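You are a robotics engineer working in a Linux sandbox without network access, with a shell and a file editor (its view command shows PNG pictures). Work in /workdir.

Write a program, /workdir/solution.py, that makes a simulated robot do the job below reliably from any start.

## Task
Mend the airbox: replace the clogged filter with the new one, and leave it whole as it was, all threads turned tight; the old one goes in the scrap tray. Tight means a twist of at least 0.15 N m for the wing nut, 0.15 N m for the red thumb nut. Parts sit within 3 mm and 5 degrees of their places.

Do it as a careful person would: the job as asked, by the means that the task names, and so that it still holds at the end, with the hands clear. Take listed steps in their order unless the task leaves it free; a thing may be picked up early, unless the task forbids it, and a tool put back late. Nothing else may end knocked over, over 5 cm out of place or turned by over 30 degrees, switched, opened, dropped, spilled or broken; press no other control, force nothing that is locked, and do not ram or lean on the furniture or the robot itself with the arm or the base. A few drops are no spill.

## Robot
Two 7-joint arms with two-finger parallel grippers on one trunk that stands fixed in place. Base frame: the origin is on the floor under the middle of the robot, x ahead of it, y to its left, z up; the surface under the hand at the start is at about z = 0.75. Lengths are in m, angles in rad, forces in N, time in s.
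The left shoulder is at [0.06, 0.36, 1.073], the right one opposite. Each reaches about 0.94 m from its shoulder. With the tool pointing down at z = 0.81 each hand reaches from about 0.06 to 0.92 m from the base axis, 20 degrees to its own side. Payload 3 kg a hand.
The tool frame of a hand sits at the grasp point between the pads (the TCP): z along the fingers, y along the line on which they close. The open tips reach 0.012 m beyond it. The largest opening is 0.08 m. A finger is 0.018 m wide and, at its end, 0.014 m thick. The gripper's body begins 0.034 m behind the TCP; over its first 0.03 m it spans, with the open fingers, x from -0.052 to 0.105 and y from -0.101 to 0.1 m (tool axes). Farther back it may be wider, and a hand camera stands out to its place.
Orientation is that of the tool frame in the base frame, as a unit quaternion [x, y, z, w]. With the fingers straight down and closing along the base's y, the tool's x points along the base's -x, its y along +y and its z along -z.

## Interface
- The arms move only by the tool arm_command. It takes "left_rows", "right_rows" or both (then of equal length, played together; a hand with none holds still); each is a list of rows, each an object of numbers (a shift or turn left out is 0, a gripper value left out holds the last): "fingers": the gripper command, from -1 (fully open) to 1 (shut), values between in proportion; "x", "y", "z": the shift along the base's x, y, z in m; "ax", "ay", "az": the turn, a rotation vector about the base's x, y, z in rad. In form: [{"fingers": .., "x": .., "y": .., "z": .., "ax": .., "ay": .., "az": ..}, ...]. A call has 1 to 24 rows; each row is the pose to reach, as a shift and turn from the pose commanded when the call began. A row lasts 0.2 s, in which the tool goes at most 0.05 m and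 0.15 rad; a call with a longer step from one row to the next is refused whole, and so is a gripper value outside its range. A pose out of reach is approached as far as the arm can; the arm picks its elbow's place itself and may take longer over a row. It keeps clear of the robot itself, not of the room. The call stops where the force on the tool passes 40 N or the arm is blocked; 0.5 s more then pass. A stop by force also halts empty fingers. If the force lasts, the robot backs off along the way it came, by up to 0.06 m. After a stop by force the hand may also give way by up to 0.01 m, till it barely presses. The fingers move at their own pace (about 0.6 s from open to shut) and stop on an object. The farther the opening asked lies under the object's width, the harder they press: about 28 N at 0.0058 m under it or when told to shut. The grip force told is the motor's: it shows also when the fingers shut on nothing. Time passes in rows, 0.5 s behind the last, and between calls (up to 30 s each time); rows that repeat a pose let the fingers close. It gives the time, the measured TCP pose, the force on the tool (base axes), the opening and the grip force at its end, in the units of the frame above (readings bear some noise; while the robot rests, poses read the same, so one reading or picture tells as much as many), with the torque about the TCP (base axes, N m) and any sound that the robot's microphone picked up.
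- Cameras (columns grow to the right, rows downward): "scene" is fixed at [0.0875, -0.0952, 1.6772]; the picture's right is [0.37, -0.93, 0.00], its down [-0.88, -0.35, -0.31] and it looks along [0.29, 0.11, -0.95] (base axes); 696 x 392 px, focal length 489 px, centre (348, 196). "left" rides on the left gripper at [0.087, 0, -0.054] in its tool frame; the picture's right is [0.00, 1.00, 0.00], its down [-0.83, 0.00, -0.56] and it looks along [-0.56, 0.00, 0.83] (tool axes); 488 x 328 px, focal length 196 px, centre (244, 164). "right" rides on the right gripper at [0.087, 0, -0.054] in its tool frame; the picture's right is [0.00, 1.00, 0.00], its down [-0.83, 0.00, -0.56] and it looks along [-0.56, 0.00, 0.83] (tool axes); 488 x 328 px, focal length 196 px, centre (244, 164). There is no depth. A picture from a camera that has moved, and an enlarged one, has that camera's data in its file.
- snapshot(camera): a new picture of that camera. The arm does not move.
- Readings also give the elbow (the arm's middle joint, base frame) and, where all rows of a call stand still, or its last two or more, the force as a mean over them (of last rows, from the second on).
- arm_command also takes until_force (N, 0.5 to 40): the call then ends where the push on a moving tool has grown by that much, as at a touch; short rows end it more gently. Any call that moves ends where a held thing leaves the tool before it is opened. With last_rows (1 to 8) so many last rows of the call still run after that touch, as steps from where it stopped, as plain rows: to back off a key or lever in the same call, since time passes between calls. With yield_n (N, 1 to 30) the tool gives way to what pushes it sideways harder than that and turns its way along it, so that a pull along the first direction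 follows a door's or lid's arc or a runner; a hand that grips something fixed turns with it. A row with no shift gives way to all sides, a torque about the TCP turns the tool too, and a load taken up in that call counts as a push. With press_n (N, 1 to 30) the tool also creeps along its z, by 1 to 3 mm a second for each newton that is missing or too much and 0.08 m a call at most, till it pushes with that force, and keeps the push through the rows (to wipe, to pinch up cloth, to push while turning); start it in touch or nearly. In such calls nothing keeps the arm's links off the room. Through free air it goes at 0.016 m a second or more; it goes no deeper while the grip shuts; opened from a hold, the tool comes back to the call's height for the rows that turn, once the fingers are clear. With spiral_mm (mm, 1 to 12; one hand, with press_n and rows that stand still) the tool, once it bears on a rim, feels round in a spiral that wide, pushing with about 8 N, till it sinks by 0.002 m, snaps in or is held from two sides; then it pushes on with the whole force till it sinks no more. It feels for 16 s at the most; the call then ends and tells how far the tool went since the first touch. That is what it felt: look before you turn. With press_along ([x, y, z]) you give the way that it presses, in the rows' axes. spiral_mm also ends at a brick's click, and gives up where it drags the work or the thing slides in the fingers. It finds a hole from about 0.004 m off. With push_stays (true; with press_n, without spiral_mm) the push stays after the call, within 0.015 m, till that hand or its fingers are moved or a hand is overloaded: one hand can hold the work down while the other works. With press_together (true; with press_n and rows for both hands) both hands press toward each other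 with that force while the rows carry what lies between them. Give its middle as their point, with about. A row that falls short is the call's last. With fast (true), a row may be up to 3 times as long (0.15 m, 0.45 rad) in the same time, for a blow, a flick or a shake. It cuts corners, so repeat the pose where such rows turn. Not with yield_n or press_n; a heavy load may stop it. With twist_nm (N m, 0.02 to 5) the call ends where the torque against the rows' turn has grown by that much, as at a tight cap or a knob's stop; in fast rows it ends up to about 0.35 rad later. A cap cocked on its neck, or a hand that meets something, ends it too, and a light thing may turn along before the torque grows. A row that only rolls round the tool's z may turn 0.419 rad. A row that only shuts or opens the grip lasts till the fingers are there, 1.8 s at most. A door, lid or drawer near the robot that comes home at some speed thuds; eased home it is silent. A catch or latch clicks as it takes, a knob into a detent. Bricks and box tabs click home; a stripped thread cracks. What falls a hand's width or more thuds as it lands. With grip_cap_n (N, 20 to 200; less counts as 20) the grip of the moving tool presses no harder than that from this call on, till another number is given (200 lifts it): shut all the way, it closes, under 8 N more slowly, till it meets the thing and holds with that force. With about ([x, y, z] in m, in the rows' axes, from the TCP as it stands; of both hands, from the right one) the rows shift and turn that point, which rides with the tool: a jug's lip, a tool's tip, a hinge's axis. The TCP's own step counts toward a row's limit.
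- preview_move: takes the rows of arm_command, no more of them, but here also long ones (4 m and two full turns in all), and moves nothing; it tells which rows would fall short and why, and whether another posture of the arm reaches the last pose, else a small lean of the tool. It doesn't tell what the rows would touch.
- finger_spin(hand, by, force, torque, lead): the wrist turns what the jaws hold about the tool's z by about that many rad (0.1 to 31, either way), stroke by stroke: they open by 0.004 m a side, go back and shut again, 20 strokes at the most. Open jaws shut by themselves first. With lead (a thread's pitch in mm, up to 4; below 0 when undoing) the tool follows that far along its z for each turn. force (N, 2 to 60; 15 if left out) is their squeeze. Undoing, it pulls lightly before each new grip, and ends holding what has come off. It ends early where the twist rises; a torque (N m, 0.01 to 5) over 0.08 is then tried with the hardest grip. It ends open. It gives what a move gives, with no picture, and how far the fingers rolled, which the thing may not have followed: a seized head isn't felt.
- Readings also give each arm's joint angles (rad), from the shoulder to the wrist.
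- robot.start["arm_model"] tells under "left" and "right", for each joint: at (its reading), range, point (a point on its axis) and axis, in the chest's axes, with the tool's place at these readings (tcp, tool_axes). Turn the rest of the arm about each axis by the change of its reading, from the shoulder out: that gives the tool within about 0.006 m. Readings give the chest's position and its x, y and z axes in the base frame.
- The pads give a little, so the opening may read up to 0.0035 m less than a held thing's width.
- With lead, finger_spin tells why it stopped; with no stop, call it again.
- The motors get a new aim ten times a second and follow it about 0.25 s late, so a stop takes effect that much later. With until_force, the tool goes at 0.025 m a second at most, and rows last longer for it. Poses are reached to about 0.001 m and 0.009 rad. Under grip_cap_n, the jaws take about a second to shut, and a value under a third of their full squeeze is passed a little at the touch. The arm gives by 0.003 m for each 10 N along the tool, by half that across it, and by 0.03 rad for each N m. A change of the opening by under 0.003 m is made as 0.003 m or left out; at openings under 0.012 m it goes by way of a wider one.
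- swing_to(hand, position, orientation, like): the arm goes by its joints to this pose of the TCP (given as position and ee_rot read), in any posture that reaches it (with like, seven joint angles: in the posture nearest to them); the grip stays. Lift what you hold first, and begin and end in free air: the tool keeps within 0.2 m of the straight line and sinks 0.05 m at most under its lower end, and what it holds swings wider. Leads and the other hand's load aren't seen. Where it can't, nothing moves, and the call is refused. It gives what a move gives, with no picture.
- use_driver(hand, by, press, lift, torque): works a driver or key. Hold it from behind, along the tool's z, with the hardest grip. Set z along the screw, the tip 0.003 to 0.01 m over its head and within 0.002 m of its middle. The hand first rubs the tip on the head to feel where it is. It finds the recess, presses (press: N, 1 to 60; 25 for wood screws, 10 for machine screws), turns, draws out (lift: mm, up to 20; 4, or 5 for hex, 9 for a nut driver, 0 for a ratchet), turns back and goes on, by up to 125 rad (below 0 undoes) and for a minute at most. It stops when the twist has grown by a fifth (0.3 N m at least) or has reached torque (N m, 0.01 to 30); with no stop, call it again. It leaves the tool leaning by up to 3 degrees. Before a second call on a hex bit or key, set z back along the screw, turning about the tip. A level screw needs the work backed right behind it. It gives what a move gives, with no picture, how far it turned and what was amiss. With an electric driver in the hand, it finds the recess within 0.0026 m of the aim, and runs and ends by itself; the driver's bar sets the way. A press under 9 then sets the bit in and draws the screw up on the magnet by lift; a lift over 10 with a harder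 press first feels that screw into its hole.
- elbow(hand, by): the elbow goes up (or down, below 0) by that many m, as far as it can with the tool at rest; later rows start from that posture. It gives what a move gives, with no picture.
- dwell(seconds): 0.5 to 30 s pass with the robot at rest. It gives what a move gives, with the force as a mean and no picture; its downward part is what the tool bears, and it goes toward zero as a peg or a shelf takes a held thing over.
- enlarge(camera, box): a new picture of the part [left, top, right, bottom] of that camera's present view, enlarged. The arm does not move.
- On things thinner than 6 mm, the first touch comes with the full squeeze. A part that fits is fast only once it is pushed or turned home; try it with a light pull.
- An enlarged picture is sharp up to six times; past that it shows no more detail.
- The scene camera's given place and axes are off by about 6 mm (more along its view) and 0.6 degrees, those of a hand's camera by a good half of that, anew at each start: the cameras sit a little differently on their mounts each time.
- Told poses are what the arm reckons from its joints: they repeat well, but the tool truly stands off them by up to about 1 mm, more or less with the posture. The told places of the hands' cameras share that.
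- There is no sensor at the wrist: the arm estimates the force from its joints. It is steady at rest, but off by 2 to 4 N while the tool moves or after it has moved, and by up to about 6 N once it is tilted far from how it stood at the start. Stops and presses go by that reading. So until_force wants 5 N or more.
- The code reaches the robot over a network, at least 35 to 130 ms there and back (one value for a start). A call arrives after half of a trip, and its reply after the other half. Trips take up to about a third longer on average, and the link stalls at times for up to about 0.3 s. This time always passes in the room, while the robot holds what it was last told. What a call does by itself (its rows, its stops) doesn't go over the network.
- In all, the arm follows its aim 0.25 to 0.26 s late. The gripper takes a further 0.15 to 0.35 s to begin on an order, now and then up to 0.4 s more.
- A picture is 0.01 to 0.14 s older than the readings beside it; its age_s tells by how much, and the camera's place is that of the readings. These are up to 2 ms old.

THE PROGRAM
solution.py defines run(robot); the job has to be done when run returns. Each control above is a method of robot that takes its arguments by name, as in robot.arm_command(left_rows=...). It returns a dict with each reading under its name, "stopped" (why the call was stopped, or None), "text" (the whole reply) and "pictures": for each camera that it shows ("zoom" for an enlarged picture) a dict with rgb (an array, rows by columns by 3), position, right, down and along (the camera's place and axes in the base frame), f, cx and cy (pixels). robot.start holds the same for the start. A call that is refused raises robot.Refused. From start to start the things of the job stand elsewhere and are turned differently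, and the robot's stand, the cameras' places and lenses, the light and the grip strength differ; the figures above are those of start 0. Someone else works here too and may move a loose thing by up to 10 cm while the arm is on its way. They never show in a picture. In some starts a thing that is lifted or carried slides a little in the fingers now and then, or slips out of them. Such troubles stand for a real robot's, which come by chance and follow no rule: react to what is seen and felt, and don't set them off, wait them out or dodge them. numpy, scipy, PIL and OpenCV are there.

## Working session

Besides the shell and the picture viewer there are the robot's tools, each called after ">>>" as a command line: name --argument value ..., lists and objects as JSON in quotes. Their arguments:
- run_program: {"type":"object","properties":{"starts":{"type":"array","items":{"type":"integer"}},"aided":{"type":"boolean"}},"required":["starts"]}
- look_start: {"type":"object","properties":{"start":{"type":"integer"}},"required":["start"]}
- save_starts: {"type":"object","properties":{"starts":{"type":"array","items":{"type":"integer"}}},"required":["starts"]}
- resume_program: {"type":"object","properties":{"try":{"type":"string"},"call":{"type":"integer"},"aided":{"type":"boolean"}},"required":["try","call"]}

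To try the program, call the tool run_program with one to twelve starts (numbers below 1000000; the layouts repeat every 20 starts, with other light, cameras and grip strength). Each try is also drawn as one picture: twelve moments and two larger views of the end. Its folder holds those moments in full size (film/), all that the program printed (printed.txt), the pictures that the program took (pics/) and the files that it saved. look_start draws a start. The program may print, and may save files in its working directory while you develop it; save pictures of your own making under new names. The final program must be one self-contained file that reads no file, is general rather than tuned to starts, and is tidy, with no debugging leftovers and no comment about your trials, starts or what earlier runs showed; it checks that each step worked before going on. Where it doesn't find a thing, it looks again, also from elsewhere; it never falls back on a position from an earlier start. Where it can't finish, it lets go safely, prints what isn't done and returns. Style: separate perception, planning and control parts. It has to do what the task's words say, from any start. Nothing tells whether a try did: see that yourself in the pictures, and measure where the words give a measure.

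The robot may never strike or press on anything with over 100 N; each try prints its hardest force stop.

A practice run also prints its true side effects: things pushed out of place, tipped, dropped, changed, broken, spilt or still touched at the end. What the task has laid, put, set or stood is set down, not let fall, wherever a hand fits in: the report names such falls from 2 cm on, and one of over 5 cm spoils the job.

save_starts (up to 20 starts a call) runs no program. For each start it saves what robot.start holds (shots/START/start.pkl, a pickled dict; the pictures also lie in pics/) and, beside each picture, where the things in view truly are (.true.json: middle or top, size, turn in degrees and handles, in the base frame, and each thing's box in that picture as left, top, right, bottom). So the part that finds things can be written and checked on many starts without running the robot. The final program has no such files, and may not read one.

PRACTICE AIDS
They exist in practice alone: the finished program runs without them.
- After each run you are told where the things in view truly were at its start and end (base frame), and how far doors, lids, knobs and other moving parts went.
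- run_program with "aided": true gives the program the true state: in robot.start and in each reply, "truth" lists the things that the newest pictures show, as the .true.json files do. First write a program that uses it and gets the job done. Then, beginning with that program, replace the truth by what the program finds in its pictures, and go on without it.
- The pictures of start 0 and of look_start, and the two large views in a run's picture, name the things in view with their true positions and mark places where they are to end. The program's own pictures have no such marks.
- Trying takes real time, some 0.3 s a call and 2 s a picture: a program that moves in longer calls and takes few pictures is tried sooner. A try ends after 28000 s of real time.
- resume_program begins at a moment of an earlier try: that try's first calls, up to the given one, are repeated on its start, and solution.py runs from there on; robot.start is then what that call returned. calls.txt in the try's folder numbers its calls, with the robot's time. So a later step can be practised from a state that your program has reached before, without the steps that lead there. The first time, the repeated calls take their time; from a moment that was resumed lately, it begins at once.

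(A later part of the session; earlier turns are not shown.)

```bash
cd /workdir && cat src/2_models.py
```

```text
# ----------------------------------------------------------------------------
# Part models: solids, and the edges that they show in a picture
# ----------------------------------------------------------------------------


def ring(radius, z, centre=(0, 0), count=48):
    """Points and tangents of a level circle."""
    a = (np.arange(count) + 0.5) * 2 * np.pi / count
    points = np.c_[centre[0] + radius * np.cos(a), centre[1] + radius * np.sin(a), np.full(count, z)]
    return points, np.c_[-np.sin(a), np.cos(a), np.zeros(count)]


def line(a, b, count=10):
    a, b = np.array(a, float), np.array(b, float)
    share = (np.arange(count) + 0.5) / count
    return a + share[:, None] * (b - a), np.tile((b - a) / np.linalg.norm(b - a), (count, 1))


def joined(edges):
    return np.vstack([e[0] for e in edges]), np.vstack([e[1] for e in edges])


def outline(half_x, half_y, corner, z, count=30):
    """Points and tangents of a level rectangle with round corners."""
    x, y = half_x - corner, half_y - corner
    edges = [line((s * half_x, -y, z), (s * half_x, y, z), count) for s in (-1, 1)]
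    edges += [line((-x, s * half_y, z), (x, s * half_y, z), count) for s in (-1, 1)]
    points, tangents = ring(corner, z, count=16)
    points[:, :2] += np.sign(points[:, :2]) * (x, y)
    return joined(edges + [(points, tangents)])


def corner_distance(beyond):
    """Distance from a solid, given how far a point lies beyond each of its faces."""
    return np.linalg.norm(np.maximum(beyond, 0), axis=-1) + np.minimum(beyond.max(-1), 0)


class Cylinder:
    def __init__(self, radius, low, high, centre=(0, 0), bore=0.0, flanks=0):
        self.radius, self.low, self.high, self.bore = radius, low, high, bore
        self.centre, self.flank_count = np.array(centre, float), flanks
        self.hull = np.vstack([ring(radius, z, centre, 16)[0] for z in (low, high)])

    def contains(self, q, grow):
        r = np.hypot(q[..., 0] - self.centre[0], q[..., 1] - self.centre[1])
        inside = (r < self.radius + grow) & (q[..., 2] > self.low - grow) & (q[..., 2] < self.high + grow)
        return inside & (r >= self.bore - grow) if self.bore else inside

    def distance(self, q):
        out = np.hypot(q[..., 0] - self.centre[0], q[..., 1] - self.centre[1]) - self.radius
        return corner_distance(np.stack([out, np.maximum(q[..., 2] - self.high, self.low - q[..., 2])], -1))

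    def flanks(self, eye):
        """The two straight lines of the outline as seen from the eye."""
        d = eye[:2] - self.centre
        if not self.flank_count or np.hypot(*d) < 1.5 * self.radius:
            return []
        spread = np.arccos(self.radius / np.hypot(*d))
        feet = [self.centre + self.radius * np.array([np.cos(a), np.sin(a)])
                for a in np.arctan2(d[1], d[0]) + np.array([-spread, spread])]
        return [line((*f, self.low), (*f, self.high), self.flank_count) for f in feet]


class Box:
    def __init__(self, low, high):
        self.low, self.high = np.minimum(low, high), np.maximum(low, high)
        self.hull = np.array(list(product(*zip(self.low, self.high))))

    def contains(self, q, grow):
        return ((q > self.low - grow) & (q < self.high + grow)).all(-1)

    def distance(self, q):
        return corner_distance(np.maximum(self.low - q, q - self.high))

    def flanks(self, eye):
        return []


class Model:
    """A thing in its own frame, with the origin in the middle of its underside.

    symmetry is the least turn that leaves it alike (None if it is round);
    tint names its colour, which shows at the paint points;
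    rests are the ways in which it may lie after a fall: (tilt, roll about its own axis, headings to try);
    marks are further lines that tell it from other things, and make up its detailed model.
    """

    def __init__(self, solids, edges, symmetry=None, tint=None, paint=None, rests=(), marks=()):
        self.solids, self.edges, self.rests = solids, joined(edges), rests
        self.detailed = Model(solids, [*edges, *marks], symmetry, tint, paint, rests) if marks else self
        self.symmetry, self.tint, self.paint = symmetry, tint, paint
        self.hull = np.vstack([solid.hull for solid in solids] or [self.edges[0]])
        self.height = self.hull[:, 2].max()
        self.radius = np.hypot(self.hull[:, 0], self.hull[:, 1]).max()
        self.middle = self.height / 2 * UP

    def lowest(self, pose):
        return pose.apply(self.hull)[:, 2].min()

    def lying_at(self, point, rests):
        """Poses with the middle at the point, for each of the rests."""
        attitudes = [turn(2 * np.pi * k / count * UP) @ turn((0, tilt, 0)) @ turn(roll * UP)
                     for tilt, roll, count in rests for k in range(count)]
        return [Pose(point - axes @ self.middle, axes) for axes in attitudes]

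    def hides(self, pose, points, eye, grow):
        """Which of the points this thing, at that pose, hides from the eye."""
        points, eye = pose.local(points), pose.local(eye)
        way = eye - points
        length = np.linalg.norm(way, axis=1, keepdims=True)
        steps = np.r_[np.arange(0.0008, 0.02, 0.0008), np.arange(0.02, 0.2, 0.0025)]
        q = points[:, None] + (way / length)[:, None] * np.minimum(steps, length)[..., None]
        hidden = np.zeros(len(points), bool)
        for solid in self.solids:
            hidden |= solid.contains(q, grow).any(1)
        return hidden

    def near_sight(self, pose, point, radius, eye):
        """Could this thing, at that pose, hide any of the ball round the point?"""
        way = eye - point
        share = np.clip((pose.p - point) @ way / (way @ way), 0, 1)
        return np.linalg.norm(point + share * way - pose.p) < radius + np.linalg.norm(self.hull, axis=1).max()

    def facing_edges(self, pose, eye):
        """The edge points and tangents (own frame) that the thing does not hide itself."""
        flanks = [f for solid in self.solids for f in solid.flanks(pose.local(eye))]
        points, tangents = joined([self.edges] + flanks)
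        keep = ~self.hides(pose, pose.apply(points), eye, -0.0003)
        return points[keep], tangents[keep]

    def seen_edges(self, pose, view):
        """Those of the facing edges that the view shows."""
        points, tangents = self.facing_edges(pose, view.pose.p)
        keep = view.shows(pose.apply(points))
        for other, where in view.blockers:
            if other.detailed is not self.detailed and keep.any() and other.near_sight(where, pose.p, self.radius + self.height, view.pose.p):
                keep[keep] = ~other.hides(where, pose.apply(points[keep]), view.pose.p, 0.0004)
        return points[keep], tangents[keep]


def fingers_model(opening):
    """Both fingers in the tool frame, as blocks that step outward toward the hand."""
    blocks = [(0.0, 0.015, -0.007, 0.0125), (0.003, 0.021, -0.013, -0.002),
              (0.006, 0.027, -0.022, -0.008), (0.003, 0.029, -0.045, -0.02)]
    solids = [Box((-0.0095, side * (opening / 2 + inner), back), (0.0095, side * (opening / 2 + outer), front))
              for side in (-1, 1) for inner, outer, back, front in blocks]
    return Model(solids, [ring(0.001, 0)])


BENCH = 0.75
RIM = 0.07
STUD_Y = 0.08
SIDE_STUD_TOP = 0.086
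MIDDLE_STUD_TOP = 0.09


def walls(half_x, half_y, thickness, height):
    return [Box((s * half_x, -half_y + 0.01, 0), (s * (half_x - thickness), half_y - 0.01, height)) for s in (-1, 1)] + \
           [Box((-half_x + 0.01, s * half_y, 0), (half_x - 0.01, s * (half_y - thickness), height)) for s in (-1, 1)]


def cover_model():
    solids = [Box((-0.067, -0.102, 0), (0.067, 0.102, 0.004)), Cylinder(0.027, 0.004, 0.03, flanks=8),
              Cylinder(0.025, 0.004, 0.032)]
    knob = [ring(0.027, 0.004), ring(0.027, 0.03), ring(0.025, 0.032)]
    ribs = [line((s * x, -0.083, 0.0045), (s * x, 0.083, 0.0045), 20) for s in (-1, 1) for x in (0.036, 0.046, 0.056)]
    holes = [ring(0.0037, 0.004, (0, y), 12) for y in (-STUD_Y, STUD_Y)]
    rests = [(0, 0, 72)] + [(tilt, roll, 48) for tilt in (0.2, 0.45) for roll in (0, np.pi / 2)]
    return Model(solids, [outline(0.07, 0.1048, 0.013, 0.004), *knob], symmetry=np.pi, rests=rests, marks=ribs + holes + 2 * knob)


def housing_model():
    solids, edges = walls(0.07, 0.105, 0.004, RIM), [outline(0.07, 0.105, 0.013, RIM, 16), outline(0.066, 0.101, 0.009, RIM, 16)]
    for centre in ((0, -STUD_Y), (0, STUD_Y)):
        solids += [Cylinder(0.003, 0.068, SIDE_STUD_TOP - 0.001, centre, flanks=12), Cylinder(0.0075, 0.004, 0.067, centre)]
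        edges += [ring(0.002, SIDE_STUD_TOP, centre, 16), ring(0.0065, 0.068, centre, 20), ring(0.0075, 0.067, centre, 20)]
    return Model(solids, edges, symmetry=np.pi)


def stud_model():
    """The free end of a stud, with the origin on its tip."""
    return Model([Cylinder(0.003, -0.011, -0.001, flanks=14)], [ring(0.002, 0, count=24)])


def thumb_nut_model():
    solids = [Cylinder(0.012, 0.006, 0.017, flanks=8), Cylinder(0.011, 0.006, 0.018), Cylinder(0.008, 0, 0.006, flanks=5)]
    edges = [ring(0.011, 0.018), ring(0.012, 0.017), ring(0.012, 0.006), ring(0.008, 0, count=32)]
    paint = np.vstack([ring(0.01, z, count=10)[0] for z in (0.008, 0.017)])
    rests = [(0, 0, 1), (np.pi / 2, 0, 24), (1.08, 0, 24), (np.pi, 0, 1)]
    return Model(solids, edges, tint="red", paint=paint, rests=rests)


def wing_nut_model():
    solids = [Cylinder(0.0065, 0.0003, 0.0075, bore=0.0032, flanks=5)]
    edges = [ring(0.0065, 0.0075, count=24), ring(0.0032, 0.007, count=16), ring(0.0065, 0.0003, count=24)]
    for side in (-1, 1):
        solids.append(Box((-0.00075, side * 0.0056, 0.0029), (0.00075, side * 0.0169, 0.016)))
        for x in (-0.00075, 0.00075):
            corners = [(x, side * y, z) for y, z in ((0.0056, 0.0029), (0.0169, 0.0029), (0.0169, 0.016), (0.0056, 0.016))]
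            edges += [line(a, b, 8) for a, b in zip(corners, corners[1:] + corners[:1])]
    paint = np.array([(0, side * y, z) for side in (-1, 1) for y in (0.008, 0.014) for z in (0.006, 0.012)])
    rests = [(0, 0, 24), (2.16, 0, 24)] + [(np.pi / 2, roll, 24) for roll in (-0.38, 0, 0.38)]
    return Model(solids, edges, symmetry=np.pi, tint="brass", paint=paint, rests=rests)


def plate_model():
    solids = [Cylinder(0.0402, 0, 0.0026), Cylinder(0.0131, 0.003, 0.0146, flanks=5), Cylinder(0.0126, 0.003, 0.015)]
    edges = [ring(0.0402, 0.0026, count=72), ring(0.0131, 0.0026, count=32), ring(0.0131, 0.0146, count=32),
             ring(0.0126, 0.015, count=32), ring(0.004, 0.015, count=16)]
    return Model(solids, edges, rests=[(0, 0, 1), (0.2, 0, 8), (0.4, 0, 12), (0.6, 0, 16)])


def filter_model(tint=None):
    edges = [ring(0.0411, 0.058), ring(0.025, 0.058), ring(0.0411, 0.0545), ring(0.0411, 0)]
    return Model([Cylinder(0.0411, 0, 0.058, bore=0.025, flanks=8)], edges, tint=tint,
                 paint=ring(0.033, 0.058, count=16)[0], rests=[(0, 0, 1), (0.25, 0, 8), (np.pi / 2, 0, 36)])


def tray_model():
    paint = np.array([(x, y, 0.02) for x in np.linspace(-0.05, 0.05, 4) for y in np.linspace(-0.05, 0.05, 4)])
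    return Model(walls(0.0625, 0.0625, 0.003, 0.03), [outline(0.0625, 0.0625, 0.008, 0.03, 16)],
                 symmetry=np.pi / 2, tint="blue", paint=paint)


def leaflet_model():
    foot, top, side = np.array([-0.094, 0, 0]), np.array([0.092, 0, 0.265]), np.array([0, 0.21, 0])
    edges = [line(foot - side, foot + side, 40)]
    edges += [line(foot + s * side, (foot + top) / 2 + s * side, 20) for s in (-1, 1)]
    return Model([], edges, symmetry=2 * np.pi)
```

```bash
cd /workdir && cat src/3_perception.py; grep -h "^surroundings" runs/0{28,29,30,35}_*/log.txt | awk '{print $3,$4,$5,$6}' | python3 -c "
import sys,numpy as np
a=np.loadtxt(sys.stdin); print(len(a)); print(np.sort(a,0)[:5]); print(np.median(a,0))"; grep -h "^calibrated" runs/0{28,29,30,35}_*/log.txt | awk '{print $NF}' | sort | head -5
```

```text
# ----------------------------------------------------------------------------
# Perception
# ----------------------------------------------------------------------------


def ramp(values, low, high):
    return np.clip((values - low) / (high - low), 0, 1)


class View:
    """A picture with its camera, and the (model, pose) pairs that ride on the hand or stand about."""

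    def __init__(self, picture, mount_error=None, riders=(), others=()):
        self.rgb = np.asarray(picture["rgb"])
        self.f, self.centre = picture["f"], np.array([picture["cx"], picture["cy"]]) - 0.5
        axes = np.array([picture["right"], picture["down"], picture["along"]], float).T
        self.told = Pose(picture["position"], Rotation.from_matrix(axes).as_matrix())
        self.pose = self.told * (mount_error or Pose())
        self.riders, self.blockers = list(riders), [*riders, *others]
        self.size = np.array(self.rgb.shape[1::-1])
        self.tone = cv2.GaussianBlur(np.log(self.rgb.astype(np.float32) + 30), (0, 0), 0.7)
        self._maps = {}

    def project(self, points):
        q = self.pose.local(points)
        return self.centre + self.f * q[..., :2] / np.maximum(q[..., 2:], 1e-3)

    def shows(self, points, border=3):
        pixels = self.project(points)
        return ((pixels > border) & (pixels < self.size - 1 - border)).all(-1)

    def at_height(self, pixels, z):
        """Where the rays of these pixels meet the level z."""
        flat = (np.asarray(pixels, float) - self.centre) / self.f
        rays = np.concatenate([flat, np.ones_like(flat[..., :1])], -1) @ self.pose.R.T
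        return self.pose.p + rays * (z - self.pose.p[2]) / np.minimum(rays[..., 2:], -1e-3)

    def scale(self, point):
        """Pixels to the metre at that point."""
        return self.f / max(self.pose.local(point)[2], 0.02)

    def normals(self, points, tangents):
        along = self.project(points + 1e-4 * tangents) - self.project(points)
        along /= np.linalg.norm(along, axis=-1, keepdims=True) + 1e-12
        return np.stack([-along[..., 1], along[..., 0]], -1)

    def sample(self, image, points):
        """The image's values where the points show; 0 outside the picture."""
        pixels = np.rint(self.project(points)).astype(int)
        u, v = pixels[..., 0], pixels[..., 1]
        inside = (u >= 0) & (u < self.size[0]) & (v >= 0) & (v < self.size[1])
        return image[v * inside, u * inside] * inside

    def beside(self, things):
        """1 at the pixels that none of the (model, pose) pairs covers."""
        mask = np.ones(self.rgb.shape[:2], np.uint8)
        for model, pose in things:
            for solid in model.solids:
                pixels = np.clip(self.project(pose.apply(solid.hull)), -1e4, 1e4).astype(np.int32)
                cv2.fillConvexPoly(mask, cv2.convexHull(pixels), 0)
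        return mask.astype(np.float32)

    def clear(self, but=None):
        """1 at the pixels that nothing on the hand covers."""
        riders = [(model, pose) for model, pose in self.riders if model is not but]
        key = ("clear", len(riders))
        if key not in self._maps:
            self._maps[key] = self.beside(riders)
        return self._maps[key]

    def tint(self, name):
        """Per pixel how much it has that colour (0 to 1)."""
        if name not in self._maps:
            r, g, b = np.log(cv2.GaussianBlur(self.rgb.astype(np.float32), (0, 0), 0.7) + 6).transpose(2, 0, 1)
            redness, yellowness = r - g, g - b
            self._maps[name] = {
                "red": ramp(redness - 0.4 * np.maximum(yellowness, 0), 0.22, 0.42),
                "yellow": ramp(yellowness - 0.5 * redness, 0.45, 0.7),
                "brass": ramp(yellowness - redness, 0.18, 0.38),
                "blue": ramp(-redness - yellowness, 0.3, 0.6),
            }[name]
        return self._maps[name]

    def edge_field(self, blur):
        """Per pixel the doubled angle of the colour gradient, as a complex number: near 1 in size on clean edges."""
        blur = round(max(blur, 0.7) * 2) / 2
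        if blur not in self._maps:
            tone = cv2.GaussianBlur(self.tone, (0, 0), max(0.5, 0.4 * blur))
            gx, gy = (cv2.Scharr(tone, cv2.CV_32F, *d) / 32 for d in ((1, 0), (0, 1)))
            power = (gx * gx + gy * gy).sum(2)
            floor = 6 * np.percentile(power, 40) + 1e-6
            real, imaginary, power = (cv2.GaussianBlur(image, (0, 0), blur) for image in
                                      ((gx * gx - gy * gy).sum(2), 2 * (gx * gy).sum(2), power))
            self._maps[blur] = ((real + 1j * imaginary) / (power + floor)).astype(np.complex64)
        return self._maps[blur]

    def agreement(self, points, tangents, blur=1.0, shifts=np.zeros((1, 3))):
        """For each shift and edge point how well the picture shows such an edge there (-1 to 1)."""
        n = self.normals(points, tangents)
        field = self.sample(self.edge_field(blur), points + shifts[:, None])
        return (field * (n[:, 0] - 1j * n[:, 1]) ** 2).real

    def nearest_edges(self, pixels, normals, reach):
        """Along each normal, the offset of the likeliest edge (pixels) and a weight for it."""
        offsets = np.arange(-np.ceil(2 * reach) - 1, np.ceil(2 * reach) + 1.1, 0.5)
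        side = np.stack([normals[:, 1], -normals[:, 0]], -1)
        profile = 0
        for k in (-1.5, 0, 1.5):
            at = (pixels + k * side)[:, None] + offsets[:, None] * normals[:, None]
            at = at.astype(np.float32)
            profile = profile + cv2.remap(self.tone, at[..., 0], at[..., 1], cv2.INTER_CUBIC,
                                          borderMode=cv2.BORDER_REPLICATE) / 3
        slope = np.linalg.norm(profile[:, 2:] - profile[:, :-2], axis=2)
        before, here, after = slope[:, :-2], slope[:, 1:-1], slope[:, 2:]
        offsets = offsets[2:-2]
        strength = here / (here + 0.06)
        merit = ((here >= before) & (here > after)) * strength * np.exp(-0.5 * (offsets / reach) ** 2)
        k, rows = merit.argmax(1), np.arange(len(pixels))
        a, b, c = before[rows, k], here[rows, k], after[rows, k]
        fine = np.clip(0.25 * (a - c) / np.minimum(a - 2 * b + c, -1e-9), -0.25, 0.25)
        return offsets[k] + fine, strength[rows, k] ** 2 * (merit[rows, k] > 0)


ALL_WAYS = np.eye(6)
ON_A_LEVEL = ALL_WAYS[[0, 1, 5]]
ON_A_LEVEL_ROUND = ALL_WAYS[[0, 1]]


def solve_edges(place, count, reaches):
    """Fit parameters so that model edges lie on picture edges.

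    place(x) gives a list of (view, points, tangents); reaches are the search widths in metres.
    """
    x = np.zeros(count)
    for reach in reaches:
        targets = []
        for view, points, tangents in place(x):
            pixels, normals = view.project(points), view.normals(points, tangents)
            width = max(reach * view.scale(points.mean(0)), 1.0)
            offsets, weights = view.nearest_edges(pixels, normals, width)
            targets.append((pixels + offsets[:, None] * normals, normals, weights, width))

        def misses(x):
            return np.concatenate([((view.project(points) - goal) * normals).sum(1) / width
                                   for (view, points, _), (goal, normals, _, width) in zip(place(x), targets)])

        weights = np.concatenate([t[2] for t in targets])
        miss = misses(x)
        slopes = np.array([(misses(x + 1e-5 * e) - miss) / 1e-5 for e in np.eye(count)]).T
        step = np.zeros(count)
        for softness in (1.0, 0.6, 0.4, 0.4):
            w = weights / (1 + ((miss + slopes @ step) / softness) ** 2) ** 2
            normal = slopes.T @ (w[:, None] * slopes)
            step = -np.linalg.solve(normal + 1e-4 * np.diag(np.diag(normal)) + 30 * np.eye(count),
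                                    slopes.T @ (w * miss))
        x = x + step
    return x


def likeness(model, pose, views, shifts=np.zeros((1, 3)), slack=0.0, most=400):
    """How well the views show the model at the pose moved by each shift: about 0 by chance, 1 at best."""
    edges = paint = shown = expected = 0
    for view in views:
        points, tangents = model.seen_edges(pose, view) if len(shifts) == 1 else model.facing_edges(pose, view.pose.p)
        every = len(points) // most + 1
        points, tangents = pose.apply(points[::every]), tangents[::every] @ pose.R.T
        mask = view.clear(model)
        clear = view.sample(mask, points + shifts[:, None]) if len(shifts) > 1 else np.ones((1, len(points)))
        marks = view.agreement(points, tangents, max(1.0, slack * view.scale(pose.p)), shifts)
        edges, shown, expected = edges + (marks * clear).sum(1), shown + clear.sum(1), expected + len(points)
        if model.tint:
            spots = pose.apply(model.paint) + shifts[:, None]
            share = view.sample(view.tint(model.tint) * mask, spots).sum(1) / (view.sample(mask, spots).sum(1) + 0.5)
            paint = paint + share * clear.sum(1)
    count = np.maximum(shown, 0.5 * expected) + 5
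    return (edges + paint) / (2 * count) if model.tint else edges / count


def spill(model, pose, view):
    """How much of the band round the model's outline has its colour too, where nothing else accounts for that."""
    corners = np.clip(view.project(pose.apply(model.hull)), -1e4, 1e4).astype(np.int32)
    outside = cv2.fillConvexPoly(np.ones(view.rgb.shape[:2], np.uint8), cv2.convexHull(corners), 0)
    distance = cv2.distanceTransform(outside, cv2.DIST_L2, 3) / view.scale(pose.p)
    band = (distance > 0.0015) & (distance < 0.005) & (view.beside([b for b in view.blockers if b[0].tint and b[0] is not model]) > 0)
    return float((view.tint(model.tint) * band).sum() / (band.sum() + 1))


def refine(model, pose, views, ways, reach=0.002):
    """Move the pose in the given ways (rows: shift, turn) onto the edges that the views show."""
    for reaches in (reach * np.array([1, 1, 0.6, 0.6]), np.minimum(0.6 * reach, [0.0007, 0.0005, 0.0004, 0.0003, 0.0003])):
        seen = [(view, *model.seen_edges(pose, view)) for view in views]
        seen = [s for s in seen if len(s[1]) >= 8]
        if not seen:
            break

        def shifted(x, start=pose):
            return start.moved(*np.split(x @ ways, 2))

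        def place(x):
            at = shifted(x)
            return [(view, at.apply(points), tangents @ at.R.T) for view, points, tangents in seen]

        pose = shifted(solve_edges(place, len(ways), reaches))
    return pose


def grid(span, step, first, second):
    """Shifts that fill a square in the plane of two axes."""
    ticks = np.arange(-span, span + step / 2, step)
    return (ticks[:, None, None] * np.asarray(first) + ticks[:, None] * np.asarray(second)).reshape(-1, 3)


def no_handicap(pose):
    return 0.0


def best_match(model, views, guesses, shifts, step, ways, keep, handicap=no_handicap):
    """Try every shift of every guess and refine the best few; a handicap of 1 rules a pose out. Gives the best pose and its score."""
    found = []
    for pose in guesses:
        scores = likeness(model, pose, views, shifts, 0.6 * step, most=90)
        found += [(scores[k], pose.moved(shifts[k])) for k in np.argsort(-scores)[:8]]
    starts = []
    for _, pose in sorted(found, key=lambda f: -f[0]):
        if len(starts) < keep and all(np.abs(pose.apply(model.hull) - other.apply(model.hull)).max() > 2.5 * step
                                      for other in starts) and handicap(pose) < 1:
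            starts.append(pose)
    found = []
    for start in starts:
        pose = refine(model, start, views, ways, step)
        spilt = np.mean([spill(model, pose, view) for view in views]) if model.tint else 0.0
        found.append((pose, float(likeness(model, pose, views)[0] - handicap(pose) - min(0.6 * spilt, 0.12))))
    return max(found, key=lambda f: f[1], default=(guesses[0], 0.0))


def tiled(views, guesses, span, step):
    """Guesses and shifts that cover the level square round each guess, in tiles over which the model looks alike."""
    distance = min(np.linalg.norm(view.pose.p - guesses[0].p) for view in views)
    tiles = int(np.ceil(span / (0.2 * distance)))
    middles = (2 * np.arange(tiles) + 1 - tiles) * span / tiles
    return [guess.moved((x, y, 0)) for x, y, guess in product(middles, middles, guesses)], grid(span / tiles, step, (1, 0, 0), (0, 1, 0))


def search(model, views, guess, span, swing=np.pi, step=None, keep=4, handicap=no_handicap):
    """Find the model on the level of the guess, within span of it and turned by swing at most."""
    step = step or max(model.radius / 25, 2 / max(view.scale(guess.p) for view in views), span / 40)
    angles = [0.0]
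    if model.symmetry:
        swing = min(swing, model.symmetry / 2)
        angles = np.linspace(-swing, swing, 2 * int(np.ceil(swing * model.radius / step / 1.5)) + 1)
    guesses, shifts = tiled(views, [guess.moved(spin=(0, 0, angle)) for angle in angles], span, step)
    return best_match(model, views, guesses, shifts, step, ON_A_LEVEL if model.symmetry else ON_A_LEVEL_ROUND, keep, handicap)


def search_lying(model, views, point, rests, span, heights, step, allowed):
    """Find the model in one of the rests, with its middle within span of the point and at one of the heights over it."""
    guesses, shifts = tiled(views, model.lying_at(point, rests), span, step)
    shifts = np.vstack([shifts + height * UP for height in heights])
    return best_match(model, views, guesses, shifts, step, ALL_WAYS, 12, lambda pose: float(not allowed(pose)))


def search_in_hand(model, views, tool, hold, rolls, span=0.006):
    """Find how the model lies between the fingers, having slid or swung from the hold (its pose in the tool frame)."""
    x, y, z = tool.R.T
    still = np.zeros(3)
    ways = [np.r_[axis, still] for axis in (x, y, z)] + [np.r_[still, z]] * bool(model.symmetry)
    step = max(model.radius / 80, 0.0004, span / 20)

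    def crosswise(pose):
        return 0.09 * min(abs(tool.local(pose.p)[0] - hold.p[0]) / span, 1)

    def match(pitches, ways):
        guesses = [tool * Pose(R=turn((0, pitch, 0))) * hold * Pose(R=turn((0, 0, roll))) for pitch in pitches for roll in rolls]
        return best_match(model, views, guesses, grid(span, step, x, z), step, np.array(ways), 5, crosswise)

    slid, swung = match([0], ways), match(np.linspace(-0.21, 0.21, 7), ways + [np.r_[still, y]])
    return swung if swung[1] > slid[1] + 0.04 else slid


def search_on_stud(model, views, seat, swing):
    """Find a nut anywhere on the length of its stud."""
    shifts = np.vstack([grid(0.003, 0.0006, (1, 0, 0), (0, 1, 0)) + (0, 0, z) for z in np.arange(-0.001, 0.009, 0.001)])
    angles = np.linspace(-swing, swing, 2 * int(swing / 0.07) + 1) if model.symmetry else [0]
    ways = ALL_WAYS[[0, 1, 2, 5] if model.symmetry else [0, 1, 2]]
    return best_match(model, views, [seat.moved(spin=(0, 0, a)) for a in angles], shifts, 0.0006, ways, 5)


def blobs(view, tint, z, smallest, largest, known=()):
    """Places on the level z of the patches of that colour whose area (square metres) is within the bounds.

    Patches on the coloured ones among the known (model, pose) pairs do not count.
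    """
    mask = np.ones(view.rgb.shape[:2], np.float32)
    for model, pose in sorted(known, key=lambda k: k[1].p[2]):
        mask[view.beside([(model, pose)]) == 0] = not model.tint
    mask = view.clear() * cv2.erode(mask, np.ones((5, 5)))
    count, _, stats, middles = cv2.connectedComponentsWithStats((view.tint(tint) * mask > 0.5).astype(np.uint8))
    places = [(view.at_height(middles[k], z), stats[k, cv2.CC_STAT_AREA]) for k in range(1, count)]
    places.sort(key=lambda p: -p[1])
    return [place for place, area in places if smallest < area / view.scale(place) ** 2 < largest]


def crossing(eyes, marks):
    """The point nearest to the lines from the eyes through the marks, and by how much the lines miss it."""
    ways = [(mark - eye) / np.linalg.norm(mark - eye) for eye, mark in zip(eyes, marks)]
    across = [np.eye(3) - np.outer(way, way) for way in ways]
    point = np.linalg.pinv(sum(across)) @ sum(a @ eye for a, eye in zip(across, eyes))
    return point, max(np.linalg.norm(a @ (point - eye)) for a, eye in zip(across, eyes))


def find_coloured(model, views, z):
    """The best match of a coloured thing that stands on the level z, anywhere in the views."""
    area = np.pi * model.radius ** 2
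    places = [p for view in views for p in blobs(view, model.tint, z + 0.8 * model.height, 0.15 * area, 3 * area)[:4]]
    found = [search(model, views, Pose((*p[:2], z)), 0.6 * model.radius, keep=1) for p in places if p[0] < 0.8]
    return max(found, key=lambda f: f[1], default=(None, 0.0))


def find_closed_box(cover, views):
    """The cover on the box, by its two red nuts. Gives its pose and likeness."""
    found = []
    for view in views:
        nuts = blobs(view, "red", BENCH + RIM + 0.018, 0.0002, 0.0012)[:8]
        for a, b in product(nuts, nuts):
            if abs(np.linalg.norm(a - b) - 2 * STUD_Y) < 0.015 and a[1] > b[1]:
                guess = Pose.level(*(a + b)[:2] / 2, BENCH + RIM, np.arctan2(b[0] - a[0], a[1] - b[1]))
                pose = refine(cover, guess, [view], ON_A_LEVEL, 0.005)
                found.append((pose, float(likeness(cover, pose, [view], slack=0.003)[0])))
    return max(found, key=lambda f: f[1], default=(None, 0.0))


def find_bench_corner(views, box, tray):
    """The bench's front left corner, from the edges where its light top ends: before the box and left of the tray.

    Gives its pose and the weaker edge's contrast.
    """
    def contrast(points, inward):
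        total = 0
        for view in views:
            tone = view.tone.mean(2)
            inner, outer = points + 0.005 * inward, points - 0.005 * inward
            shown = view.sample(view.clear(), inner) * view.sample(view.clear(), outer)
            total = total + (np.clip(view.sample(tone, inner) - view.sample(tone, outer), 0, 0.3) * shown).mean(1)
        return total / 0.3 / len(views)

    found = []
    for yaw in np.arange(-0.2, 0.201, 0.02):
        frame = Pose.level(box.p[0], box.p[1], BENCH, yaw)
        fronts = np.arange(-0.35, -0.06, 0.002)
        lefts = max(frame.local(tray.p)[1], 0.05) + np.arange(0.04, 0.35, 0.002)
        front = contrast(frame.apply([[(x, y, 0) for y in np.arange(-0.45, 0.25, 0.01)] for x in fronts]), frame.R[:, 0])
        x0 = fronts[front.argmax()]
        left = contrast(frame.apply([[(x0 + x, y, 0) for x in np.arange(0, 0.25, 0.01)] for y in lefts]), -frame.R[:, 1])
        found.append((frame * Pose((x0, lefts[left.argmax()], 0)), front.max(), left.max()))
    pose, front, left = max(found, key=lambda f: 2 * f[1] + f[2])
    return pose, float(min(front, left))


def fit_mount(views, model, pose, error):
    """Fit the hand camera's error on its mount and the model's pose together."""
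    for reaches in ([0.006, 0.005, 0.004, 0.003, 0.002], [0.0015, 0.001, 0.0007], [0.0005, 0.0004, 0.0003, 0.0003]):
        for view in views:
            view.pose = view.told * error
        chosen = [view for view in views if view.scale(pose.p) * reaches[0] < 15]
        seen = [(view, *model.seen_edges(pose, view)) for view in chosen]
        seen = [s for s in seen if len(s[1]) >= 8]
        if not seen:
            break

        def changed(x, error=error, pose=pose):
            return error.moved(x[:3], x[3:6]), pose.moved((x[6], x[7], 0), (0, 0, x[8]))

        def place(x):
            mount, at = changed(x)
            for view in views:
                view.pose = view.told * mount
            return [(view, at.apply(points), tangents @ at.R.T) for view, points, tangents in seen]

        x = solve_edges(place, 9, reaches)
        place(x)
        error, pose = changed(x)
    return error, pose


def calibrate(ahead, reverse, others, model, pose):
    """Find the hand camera's true place on its mount from views of one thing.

    The reverse views are taken half a turn of the hand from those ahead, which doubles the sideways error.
    Gives the mount's error, the thing's pose and the least likeness among the views.
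    """
    def slid(shift):
        """Camera and thing shifted together on the level, which looks the same in the views ahead."""
        return error.moved(ahead[-1].told.R.T @ shift), pose.moved(shift)

    error, pose = fit_mount(ahead, model, pose, Pose())
    error, pose = slid(ahead[-1].told.R @ error.p * (-1, -1, 0))
    for view in reverse:
        view.pose = view.told * error
    error, pose = slid((search(model, reverse, pose, 0.028, 0.03, 0.001)[0].p - pose.p) / 2)
    views = ahead + reverse + others
    error, pose = fit_mount(views, model, pose, error)
    return error, pose, min(float(likeness(model, pose, [view])[0]) for view in views)


class Camera:
    """A hand camera, with what has been learnt about its place on the mount."""

    def __init__(self, robot, name):
        self.robot, self.name, self.error = robot, name, Pose()

    def view(self, riders, others):
        return View(self.robot.snapshot(camera=self.name)["pictures"][self.name], self.error, riders, others)

    def close_up(self, view, point, radius):
        """An enlarged picture of the ball of that radius, while the hand still stands as for the view."""
        half = view.size / view.size[1] * np.clip(radius * view.scale(point), view.size[1] / 12, view.size[1] / 2)
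        middle = np.clip(view.project(point) + 0.5, half, view.size - half)
        box = np.rint(np.r_[middle - half, middle + half]).astype(int).tolist()
        picture = self.robot.enlarge(camera=self.name, box=box)["pictures"]["zoom"]
        return View(picture, self.error, view.riders, view.blockers[len(view.riders):])


48
[[0.7417 0.7709 0.3738 0.4433]
 [0.7572 0.7909 0.4027 0.4863]
 [0.7719 0.825  0.4291 0.4912]
 [0.7857 0.8264 0.4539 0.4932]
 [0.7875 0.835  0.48   0.5074]]
[0.85075 0.9047  0.7939  0.63605]
-0.0504
0.4399
0.4844
0.4871
0.4878
```

```bash
cd /workdir && wc -l src/*.py && cat dev/build.sh && cat src/1_geometry.py src/2_models.py
```

```text
    77 src/1_geometry.py
   231 src/2_models.py
   422 src/3_perception.py
   484 src/4_planning.py
   240 src/5_control.py
   755 src/6_job.py
  2209 total
cd /workdir; cat src/[1-9]_*.py dev/spy.py $1 > solution.py; python3 -c "import solution"
from contextlib import suppress
from functools import partial
from itertools import product

import cv2
import numpy as np
from scipy.spatial import cKDTree
from scipy.spatial.transform import Rotation

# ----------------------------------------------------------------------------
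# Geometry
# ----------------------------------------------------------------------------


def turn(vector):
    """Rotation matrix of a rotation vector."""
    return cv2.Rodrigues(np.asarray(vector, float))[0]


def turn_vector(matrix):
    return Rotation.from_matrix(matrix).as_rotvec()


def wrap(angle, period=2 * np.pi):
    return (angle + period / 2) % period - period / 2


class Pose:
    """A rigid frame: origin p, axes as the columns of R."""

    def __init__(self, p=(0, 0, 0), R=None):
        self.p = np.array(p, float)
        self.R = np.eye(3) if R is None else np.array(R, float)

    @staticmethod
    def level(x, y, z, yaw=0.0):
        return Pose((x, y, z), turn((0, 0, yaw)))

    def __mul__(self, other):
        return Pose(self.p + self.R @ other.p, self.R @ other.R)

    def inverse(self):
        return Pose(-self.R.T @ self.p, self.R.T)

    def apply(self, points):
        return np.asarray(points, float) @ self.R.T + self.p

    def local(self, points):
        return (np.asarray(points, float) - self.p) @ self.R

    def moved(self, shift=(0, 0, 0), spin=(0, 0, 0)):
        """Shifted along, and turned in place about, the outer axes."""
        return Pose(self.p + shift, turn(spin) @ self.R)

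    @property
    def yaw(self):
        """Heading of the y axis, 0 along the outer y."""
        return float(np.arctan2(-self.R[0, 1], self.R[1, 1]))

    @property
    def tilt(self):
        return float(np.arccos(np.clip(self.R[2, 2], -1, 1)))


DOWN = np.diag([-1.0, 1.0, -1.0])
UP = np.array([0.0, 0.0, 1.0])


def hand_pose(position, yaw, pitch=0.0):
    """Fingers down, rolled to the yaw and pitched about their closing line; a pitch over 0 raises the camera."""
    return Pose(position, turn((0, 0, yaw)) @ turn((0, pitch, 0)) @ DOWN)


def pitch_of(hand):
    return float(np.arctan2(hand.R[2, 0], -hand.R[2, 2]))


# ----------------------------------------------------------------------------
# Part models: solids, and the edges that they show in a picture
# ----------------------------------------------------------------------------


def ring(radius, z, centre=(0, 0), count=48):
    """Points and tangents of a level circle."""
    a = (np.arange(count) + 0.5) * 2 * np.pi / count
    points = np.c_[centre[0] + radius * np.cos(a), centre[1] + radius * np.sin(a), np.full(count, z)]
    return points, np.c_[-np.sin(a), np.cos(a), np.zeros(count)]


def line(a, b, count=10):
    a, b = np.array(a, float), np.array(b, float)
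    share = (np.arange(count) + 0.5) / count
    return a + share[:, None] * (b - a), np.tile((b - a) / np.linalg.norm(b - a), (count, 1))


def joined(edges):
    return np.vstack([e[0] for e in edges]), np.vstack([e[1] for e in edges])


def outline(half_x, half_y, corner, z, count=30):
    """Points and tangents of a level rectangle with round corners."""
    x, y = half_x - corner, half_y - corner
    edges = [line((s * half_x, -y, z), (s * half_x, y, z), count) for s in (-1, 1)]
    edges += [line((-x, s * half_y, z), (x, s * half_y, z), count) for s in (-1, 1)]
    points, tangents = ring(corner, z, count=16)
    points[:, :2] += np.sign(points[:, :2]) * (x, y)
    return joined(edges + [(points, tangents)])


def corner_distance(beyond):
    """Distance from a solid, given how far a point lies beyond each of its faces."""
    return np.linalg.norm(np.maximum(beyond, 0), axis=-1) + np.minimum(beyond.max(-1), 0)


class Cylinder:
    def __init__(self, radius, low, high, centre=(0, 0), bore=0.0, flanks=0):
        self.radius, self.low, self.high, self.bore = radius, low, high, bore
        self.centre, self.flank_count = np.array(centre, float), flanks
        self.hull = np.vstack([ring(radius, z, centre, 16)[0] for z in (low, high)])

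    def contains(self, q, grow):
        r = np.hypot(q[..., 0] - self.centre[0], q[..., 1] - self.centre[1])
        inside = (r < self.radius + grow) & (q[..., 2] > self.low - grow) & (q[..., 2] < self.high + grow)
        return inside & (r >= self.bore - grow) if self.bore else inside

    def distance(self, q):
        out = np.hypot(q[..., 0] - self.centre[0], q[..., 1] - self.centre[1]) - self.radius
        return corner_distance(np.stack([out, np.maximum(q[..., 2] - self.high, self.low - q[..., 2])], -1))

    def flanks(self, eye):
        """The two straight lines of the outline as seen from the eye."""
        d = eye[:2] - self.centre
        if not self.flank_count or np.hypot(*d) < 1.5 * self.radius:
            return []
        spread = np.arccos(self.radius / np.hypot(*d))
        feet = [self.centre + self.radius * np.array([np.cos(a), np.sin(a)])
                for a in np.arctan2(d[1], d[0]) + np.array([-spread, spread])]
        return [line((*f, self.low), (*f, self.high), self.flank_count) for f in feet]


class Box:
    def __init__(self, low, high):
        self.low, self.high = np.minimum(low, high), np.maximum(low, high)
        self.hull = np.array(list(product(*zip(self.low, self.high))))

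    def contains(self, q, grow):
        return ((q > self.low - grow) & (q < self.high + grow)).all(-1)

    def distance(self, q):
        return corner_distance(np.maximum(self.low - q, q - self.high))

    def flanks(self, eye):
        return []


class Model:
    """A thing in its own frame, with the origin in the middle of its underside.

    symmetry is the least turn that leaves it alike (None if it is round);
    tint names its colour, which shows at the paint points;
    rests are the ways in which it may lie after a fall: (tilt, roll about its own axis, headings to try);
    marks are further lines that tell it from other things, and make up its detailed model.
    """

    def __init__(self, solids, edges, symmetry=None, tint=None, paint=None, rests=(), marks=()):
        self.solids, self.edges, self.rests = solids, joined(edges), rests
        self.detailed = Model(solids, [*edges, *marks], symmetry, tint, paint, rests) if marks else self
        self.symmetry, self.tint, self.paint = symmetry, tint, paint
        self.hull = np.vstack([solid.hull for solid in solids] or [self.edges[0]])
        self.height = self.hull[:, 2].max()
        self.radius = np.hypot(self.hull[:, 0], self.hull[:, 1]).max()
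        self.middle = self.height / 2 * UP

    def lowest(self, pose):
        return pose.apply(self.hull)[:, 2].min()

    def lying_at(self, point, rests):
        """Poses with the middle at the point, for each of the rests."""
        attitudes = [turn(2 * np.pi * k / count * UP) @ turn((0, tilt, 0)) @ turn(roll * UP)
                     for tilt, roll, count in rests for k in range(count)]
        return [Pose(point - axes @ self.middle, axes) for axes in attitudes]

    def hides(self, pose, points, eye, grow):
        """Which of the points this thing, at that pose, hides from the eye."""
        points, eye = pose.local(points), pose.local(eye)
        way = eye - points
        length = np.linalg.norm(way, axis=1, keepdims=True)
        steps = np.r_[np.arange(0.0008, 0.02, 0.0008), np.arange(0.02, 0.2, 0.0025)]
        q = points[:, None] + (way / length)[:, None] * np.minimum(steps, length)[..., None]
        hidden = np.zeros(len(points), bool)
        for solid in self.solids:
            hidden |= solid.contains(q, grow).any(1)
        return hidden

    def near_sight(self, pose, point, radius, eye):
        """Could this thing, at that pose, hide any of the ball round the point?"""
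        way = eye - point
        share = np.clip((pose.p - point) @ way / (way @ way), 0, 1)
        return np.linalg.norm(point + share * way - pose.p) < radius + np.linalg.norm(self.hull, axis=1).max()

    def facing_edges(self, pose, eye):
        """The edge points and tangents (own frame) that the thing does not hide itself."""
        flanks = [f for solid in self.solids for f in solid.flanks(pose.local(eye))]
        points, tangents = joined([self.edges] + flanks)
        keep = ~self.hides(pose, pose.apply(points), eye, -0.0003)
        return points[keep], tangents[keep]

    def seen_edges(self, pose, view):
        """Those of the facing edges that the view shows."""
        points, tangents = self.facing_edges(pose, view.pose.p)
        keep = view.shows(pose.apply(points))
        for other, where in view.blockers:
            if other.detailed is not self.detailed and keep.any() and other.near_sight(where, pose.p, self.radius + self.height, view.pose.p):
                keep[keep] = ~other.hides(where, pose.apply(points[keep]), view.pose.p, 0.0004)
        return points[keep], tangents[keep]


def fingers_model(opening):
    """Both fingers in the tool frame, as blocks that step outward toward the hand."""
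    blocks = [(0.0, 0.015, -0.007, 0.0125), (0.003, 0.021, -0.013, -0.002),
              (0.006, 0.027, -0.022, -0.008), (0.003, 0.029, -0.045, -0.02)]
    solids = [Box((-0.0095, side * (opening / 2 + inner), back), (0.0095, side * (opening / 2 + outer), front))
              for side in (-1, 1) for inner, outer, back, front in blocks]
    return Model(solids, [ring(0.001, 0)])


BENCH = 0.75
RIM = 0.07
STUD_Y = 0.08
SIDE_STUD_TOP = 0.086
MIDDLE_STUD_TOP = 0.09


def walls(half_x, half_y, thickness, height):
    return [Box((s * half_x, -half_y + 0.01, 0), (s * (half_x - thickness), half_y - 0.01, height)) for s in (-1, 1)] + \
           [Box((-half_x + 0.01, s * half_y, 0), (half_x - 0.01, s * (half_y - thickness), height)) for s in (-1, 1)]


def cover_model():
    solids = [Box((-0.067, -0.102, 0), (0.067, 0.102, 0.004)), Cylinder(0.027, 0.004, 0.03, flanks=8),
              Cylinder(0.025, 0.004, 0.032)]
    knob = [ring(0.027, 0.004), ring(0.027, 0.03), ring(0.025, 0.032)]
    ribs = [line((s * x, -0.083, 0.0045), (s * x, 0.083, 0.0045), 20) for s in (-1, 1) for x in (0.036, 0.046, 0.056)]
    holes = [ring(0.0037, 0.004, (0, y), 12) for y in (-STUD_Y, STUD_Y)]
    rests = [(0, 0, 72)] + [(tilt, roll, 48) for tilt in (0.2, 0.45) for roll in (0, np.pi / 2)]
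    return Model(solids, [outline(0.07, 0.1048, 0.013, 0.004), *knob], symmetry=np.pi, rests=rests, marks=ribs + holes + 2 * knob)


def housing_model():
    solids, edges = walls(0.07, 0.105, 0.004, RIM), [outline(0.07, 0.105, 0.013, RIM, 16), outline(0.066, 0.101, 0.009, RIM, 16)]
    for centre in ((0, -STUD_Y), (0, STUD_Y)):
        solids += [Cylinder(0.003, 0.068, SIDE_STUD_TOP - 0.001, centre, flanks=12), Cylinder(0.0075, 0.004, 0.067, centre)]
        edges += [ring(0.002, SIDE_STUD_TOP, centre, 16), ring(0.0065, 0.068, centre, 20), ring(0.0075, 0.067, centre, 20)]
    return Model(solids, edges, symmetry=np.pi)


def stud_model():
    """The free end of a stud, with the origin on its tip."""
    return Model([Cylinder(0.003, -0.011, -0.001, flanks=14)], [ring(0.002, 0, count=24)])


def thumb_nut_model():
    solids = [Cylinder(0.012, 0.006, 0.017, flanks=8), Cylinder(0.011, 0.006, 0.018), Cylinder(0.008, 0, 0.006, flanks=5)]
    edges = [ring(0.011, 0.018), ring(0.012, 0.017), ring(0.012, 0.006), ring(0.008, 0, count=32)]
    paint = np.vstack([ring(0.01, z, count=10)[0] for z in (0.008, 0.017)])
    rests = [(0, 0, 1), (np.pi / 2, 0, 24), (1.08, 0, 24), (np.pi, 0, 1)]
    return Model(solids, edges, tint="red", paint=paint, rests=rests)


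def wing_nut_model():
    solids = [Cylinder(0.0065, 0.0003, 0.0075, bore=0.0032, flanks=5)]
    edges = [ring(0.0065, 0.0075, count=24), ring(0.0032, 0.007, count=16), ring(0.0065, 0.0003, count=24)]
    for side in (-1, 1):
        solids.append(Box((-0.00075, side * 0.0056, 0.0029), (0.00075, side * 0.0169, 0.016)))
        for x in (-0.00075, 0.00075):
            corners = [(x, side * y, z) for y, z in ((0.0056, 0.0029), (0.0169, 0.0029), (0.0169, 0.016), (0.0056, 0.016))]
            edges += [line(a, b, 8) for a, b in zip(corners, corners[1:] + corners[:1])]
    paint = np.array([(0, side * y, z) for side in (-1, 1) for y in (0.008, 0.014) for z in (0.006, 0.012)])
    rests = [(0, 0, 24), (2.16, 0, 24)] + [(np.pi / 2, roll, 24) for roll in (-0.38, 0, 0.38)]
    return Model(solids, edges, symmetry=np.pi, tint="brass", paint=paint, rests=rests)


def plate_model():
    solids = [Cylinder(0.0402, 0, 0.0026), Cylinder(0.0131, 0.003, 0.0146, flanks=5), Cylinder(0.0126, 0.003, 0.015)]
    edges = [ring(0.0402, 0.0026, count=72), ring(0.0131, 0.0026, count=32), ring(0.0131, 0.0146, count=32),
             ring(0.0126, 0.015, count=32), ring(0.004, 0.015, count=16)]
    return Model(solids, edges, rests=[(0, 0, 1), (0.2, 0, 8), (0.4, 0, 12), (0.6, 0, 16)])


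def filter_model(tint=None):
    edges = [ring(0.0411, 0.058), ring(0.025, 0.058), ring(0.0411, 0.0545), ring(0.0411, 0)]
    return Model([Cylinder(0.0411, 0, 0.058, bore=0.025, flanks=8)], edges, tint=tint,
                 paint=ring(0.033, 0.058, count=16)[0], rests=[(0, 0, 1), (0.25, 0, 8), (np.pi / 2, 0, 36)])


def tray_model():
    paint = np.array([(x, y, 0.02) for x in np.linspace(-0.05, 0.05, 4) for y in np.linspace(-0.05, 0.05, 4)])
    return Model(walls(0.0625, 0.0625, 0.003, 0.03), [outline(0.0625, 0.0625, 0.008, 0.03, 16)],
                 symmetry=np.pi / 2, tint="blue", paint=paint)


def leaflet_model():
    foot, top, side = np.array([-0.094, 0, 0]), np.array([0.092, 0, 0.265]), np.array([0, 0.21, 0])
    edges = [line(foot - side, foot + side, 40)]
    edges += [line(foot + s * side, (foot + top) / 2 + s * side, 20) for s in (-1, 1)]
    return Model([], edges, symmetry=2 * np.pi)
```

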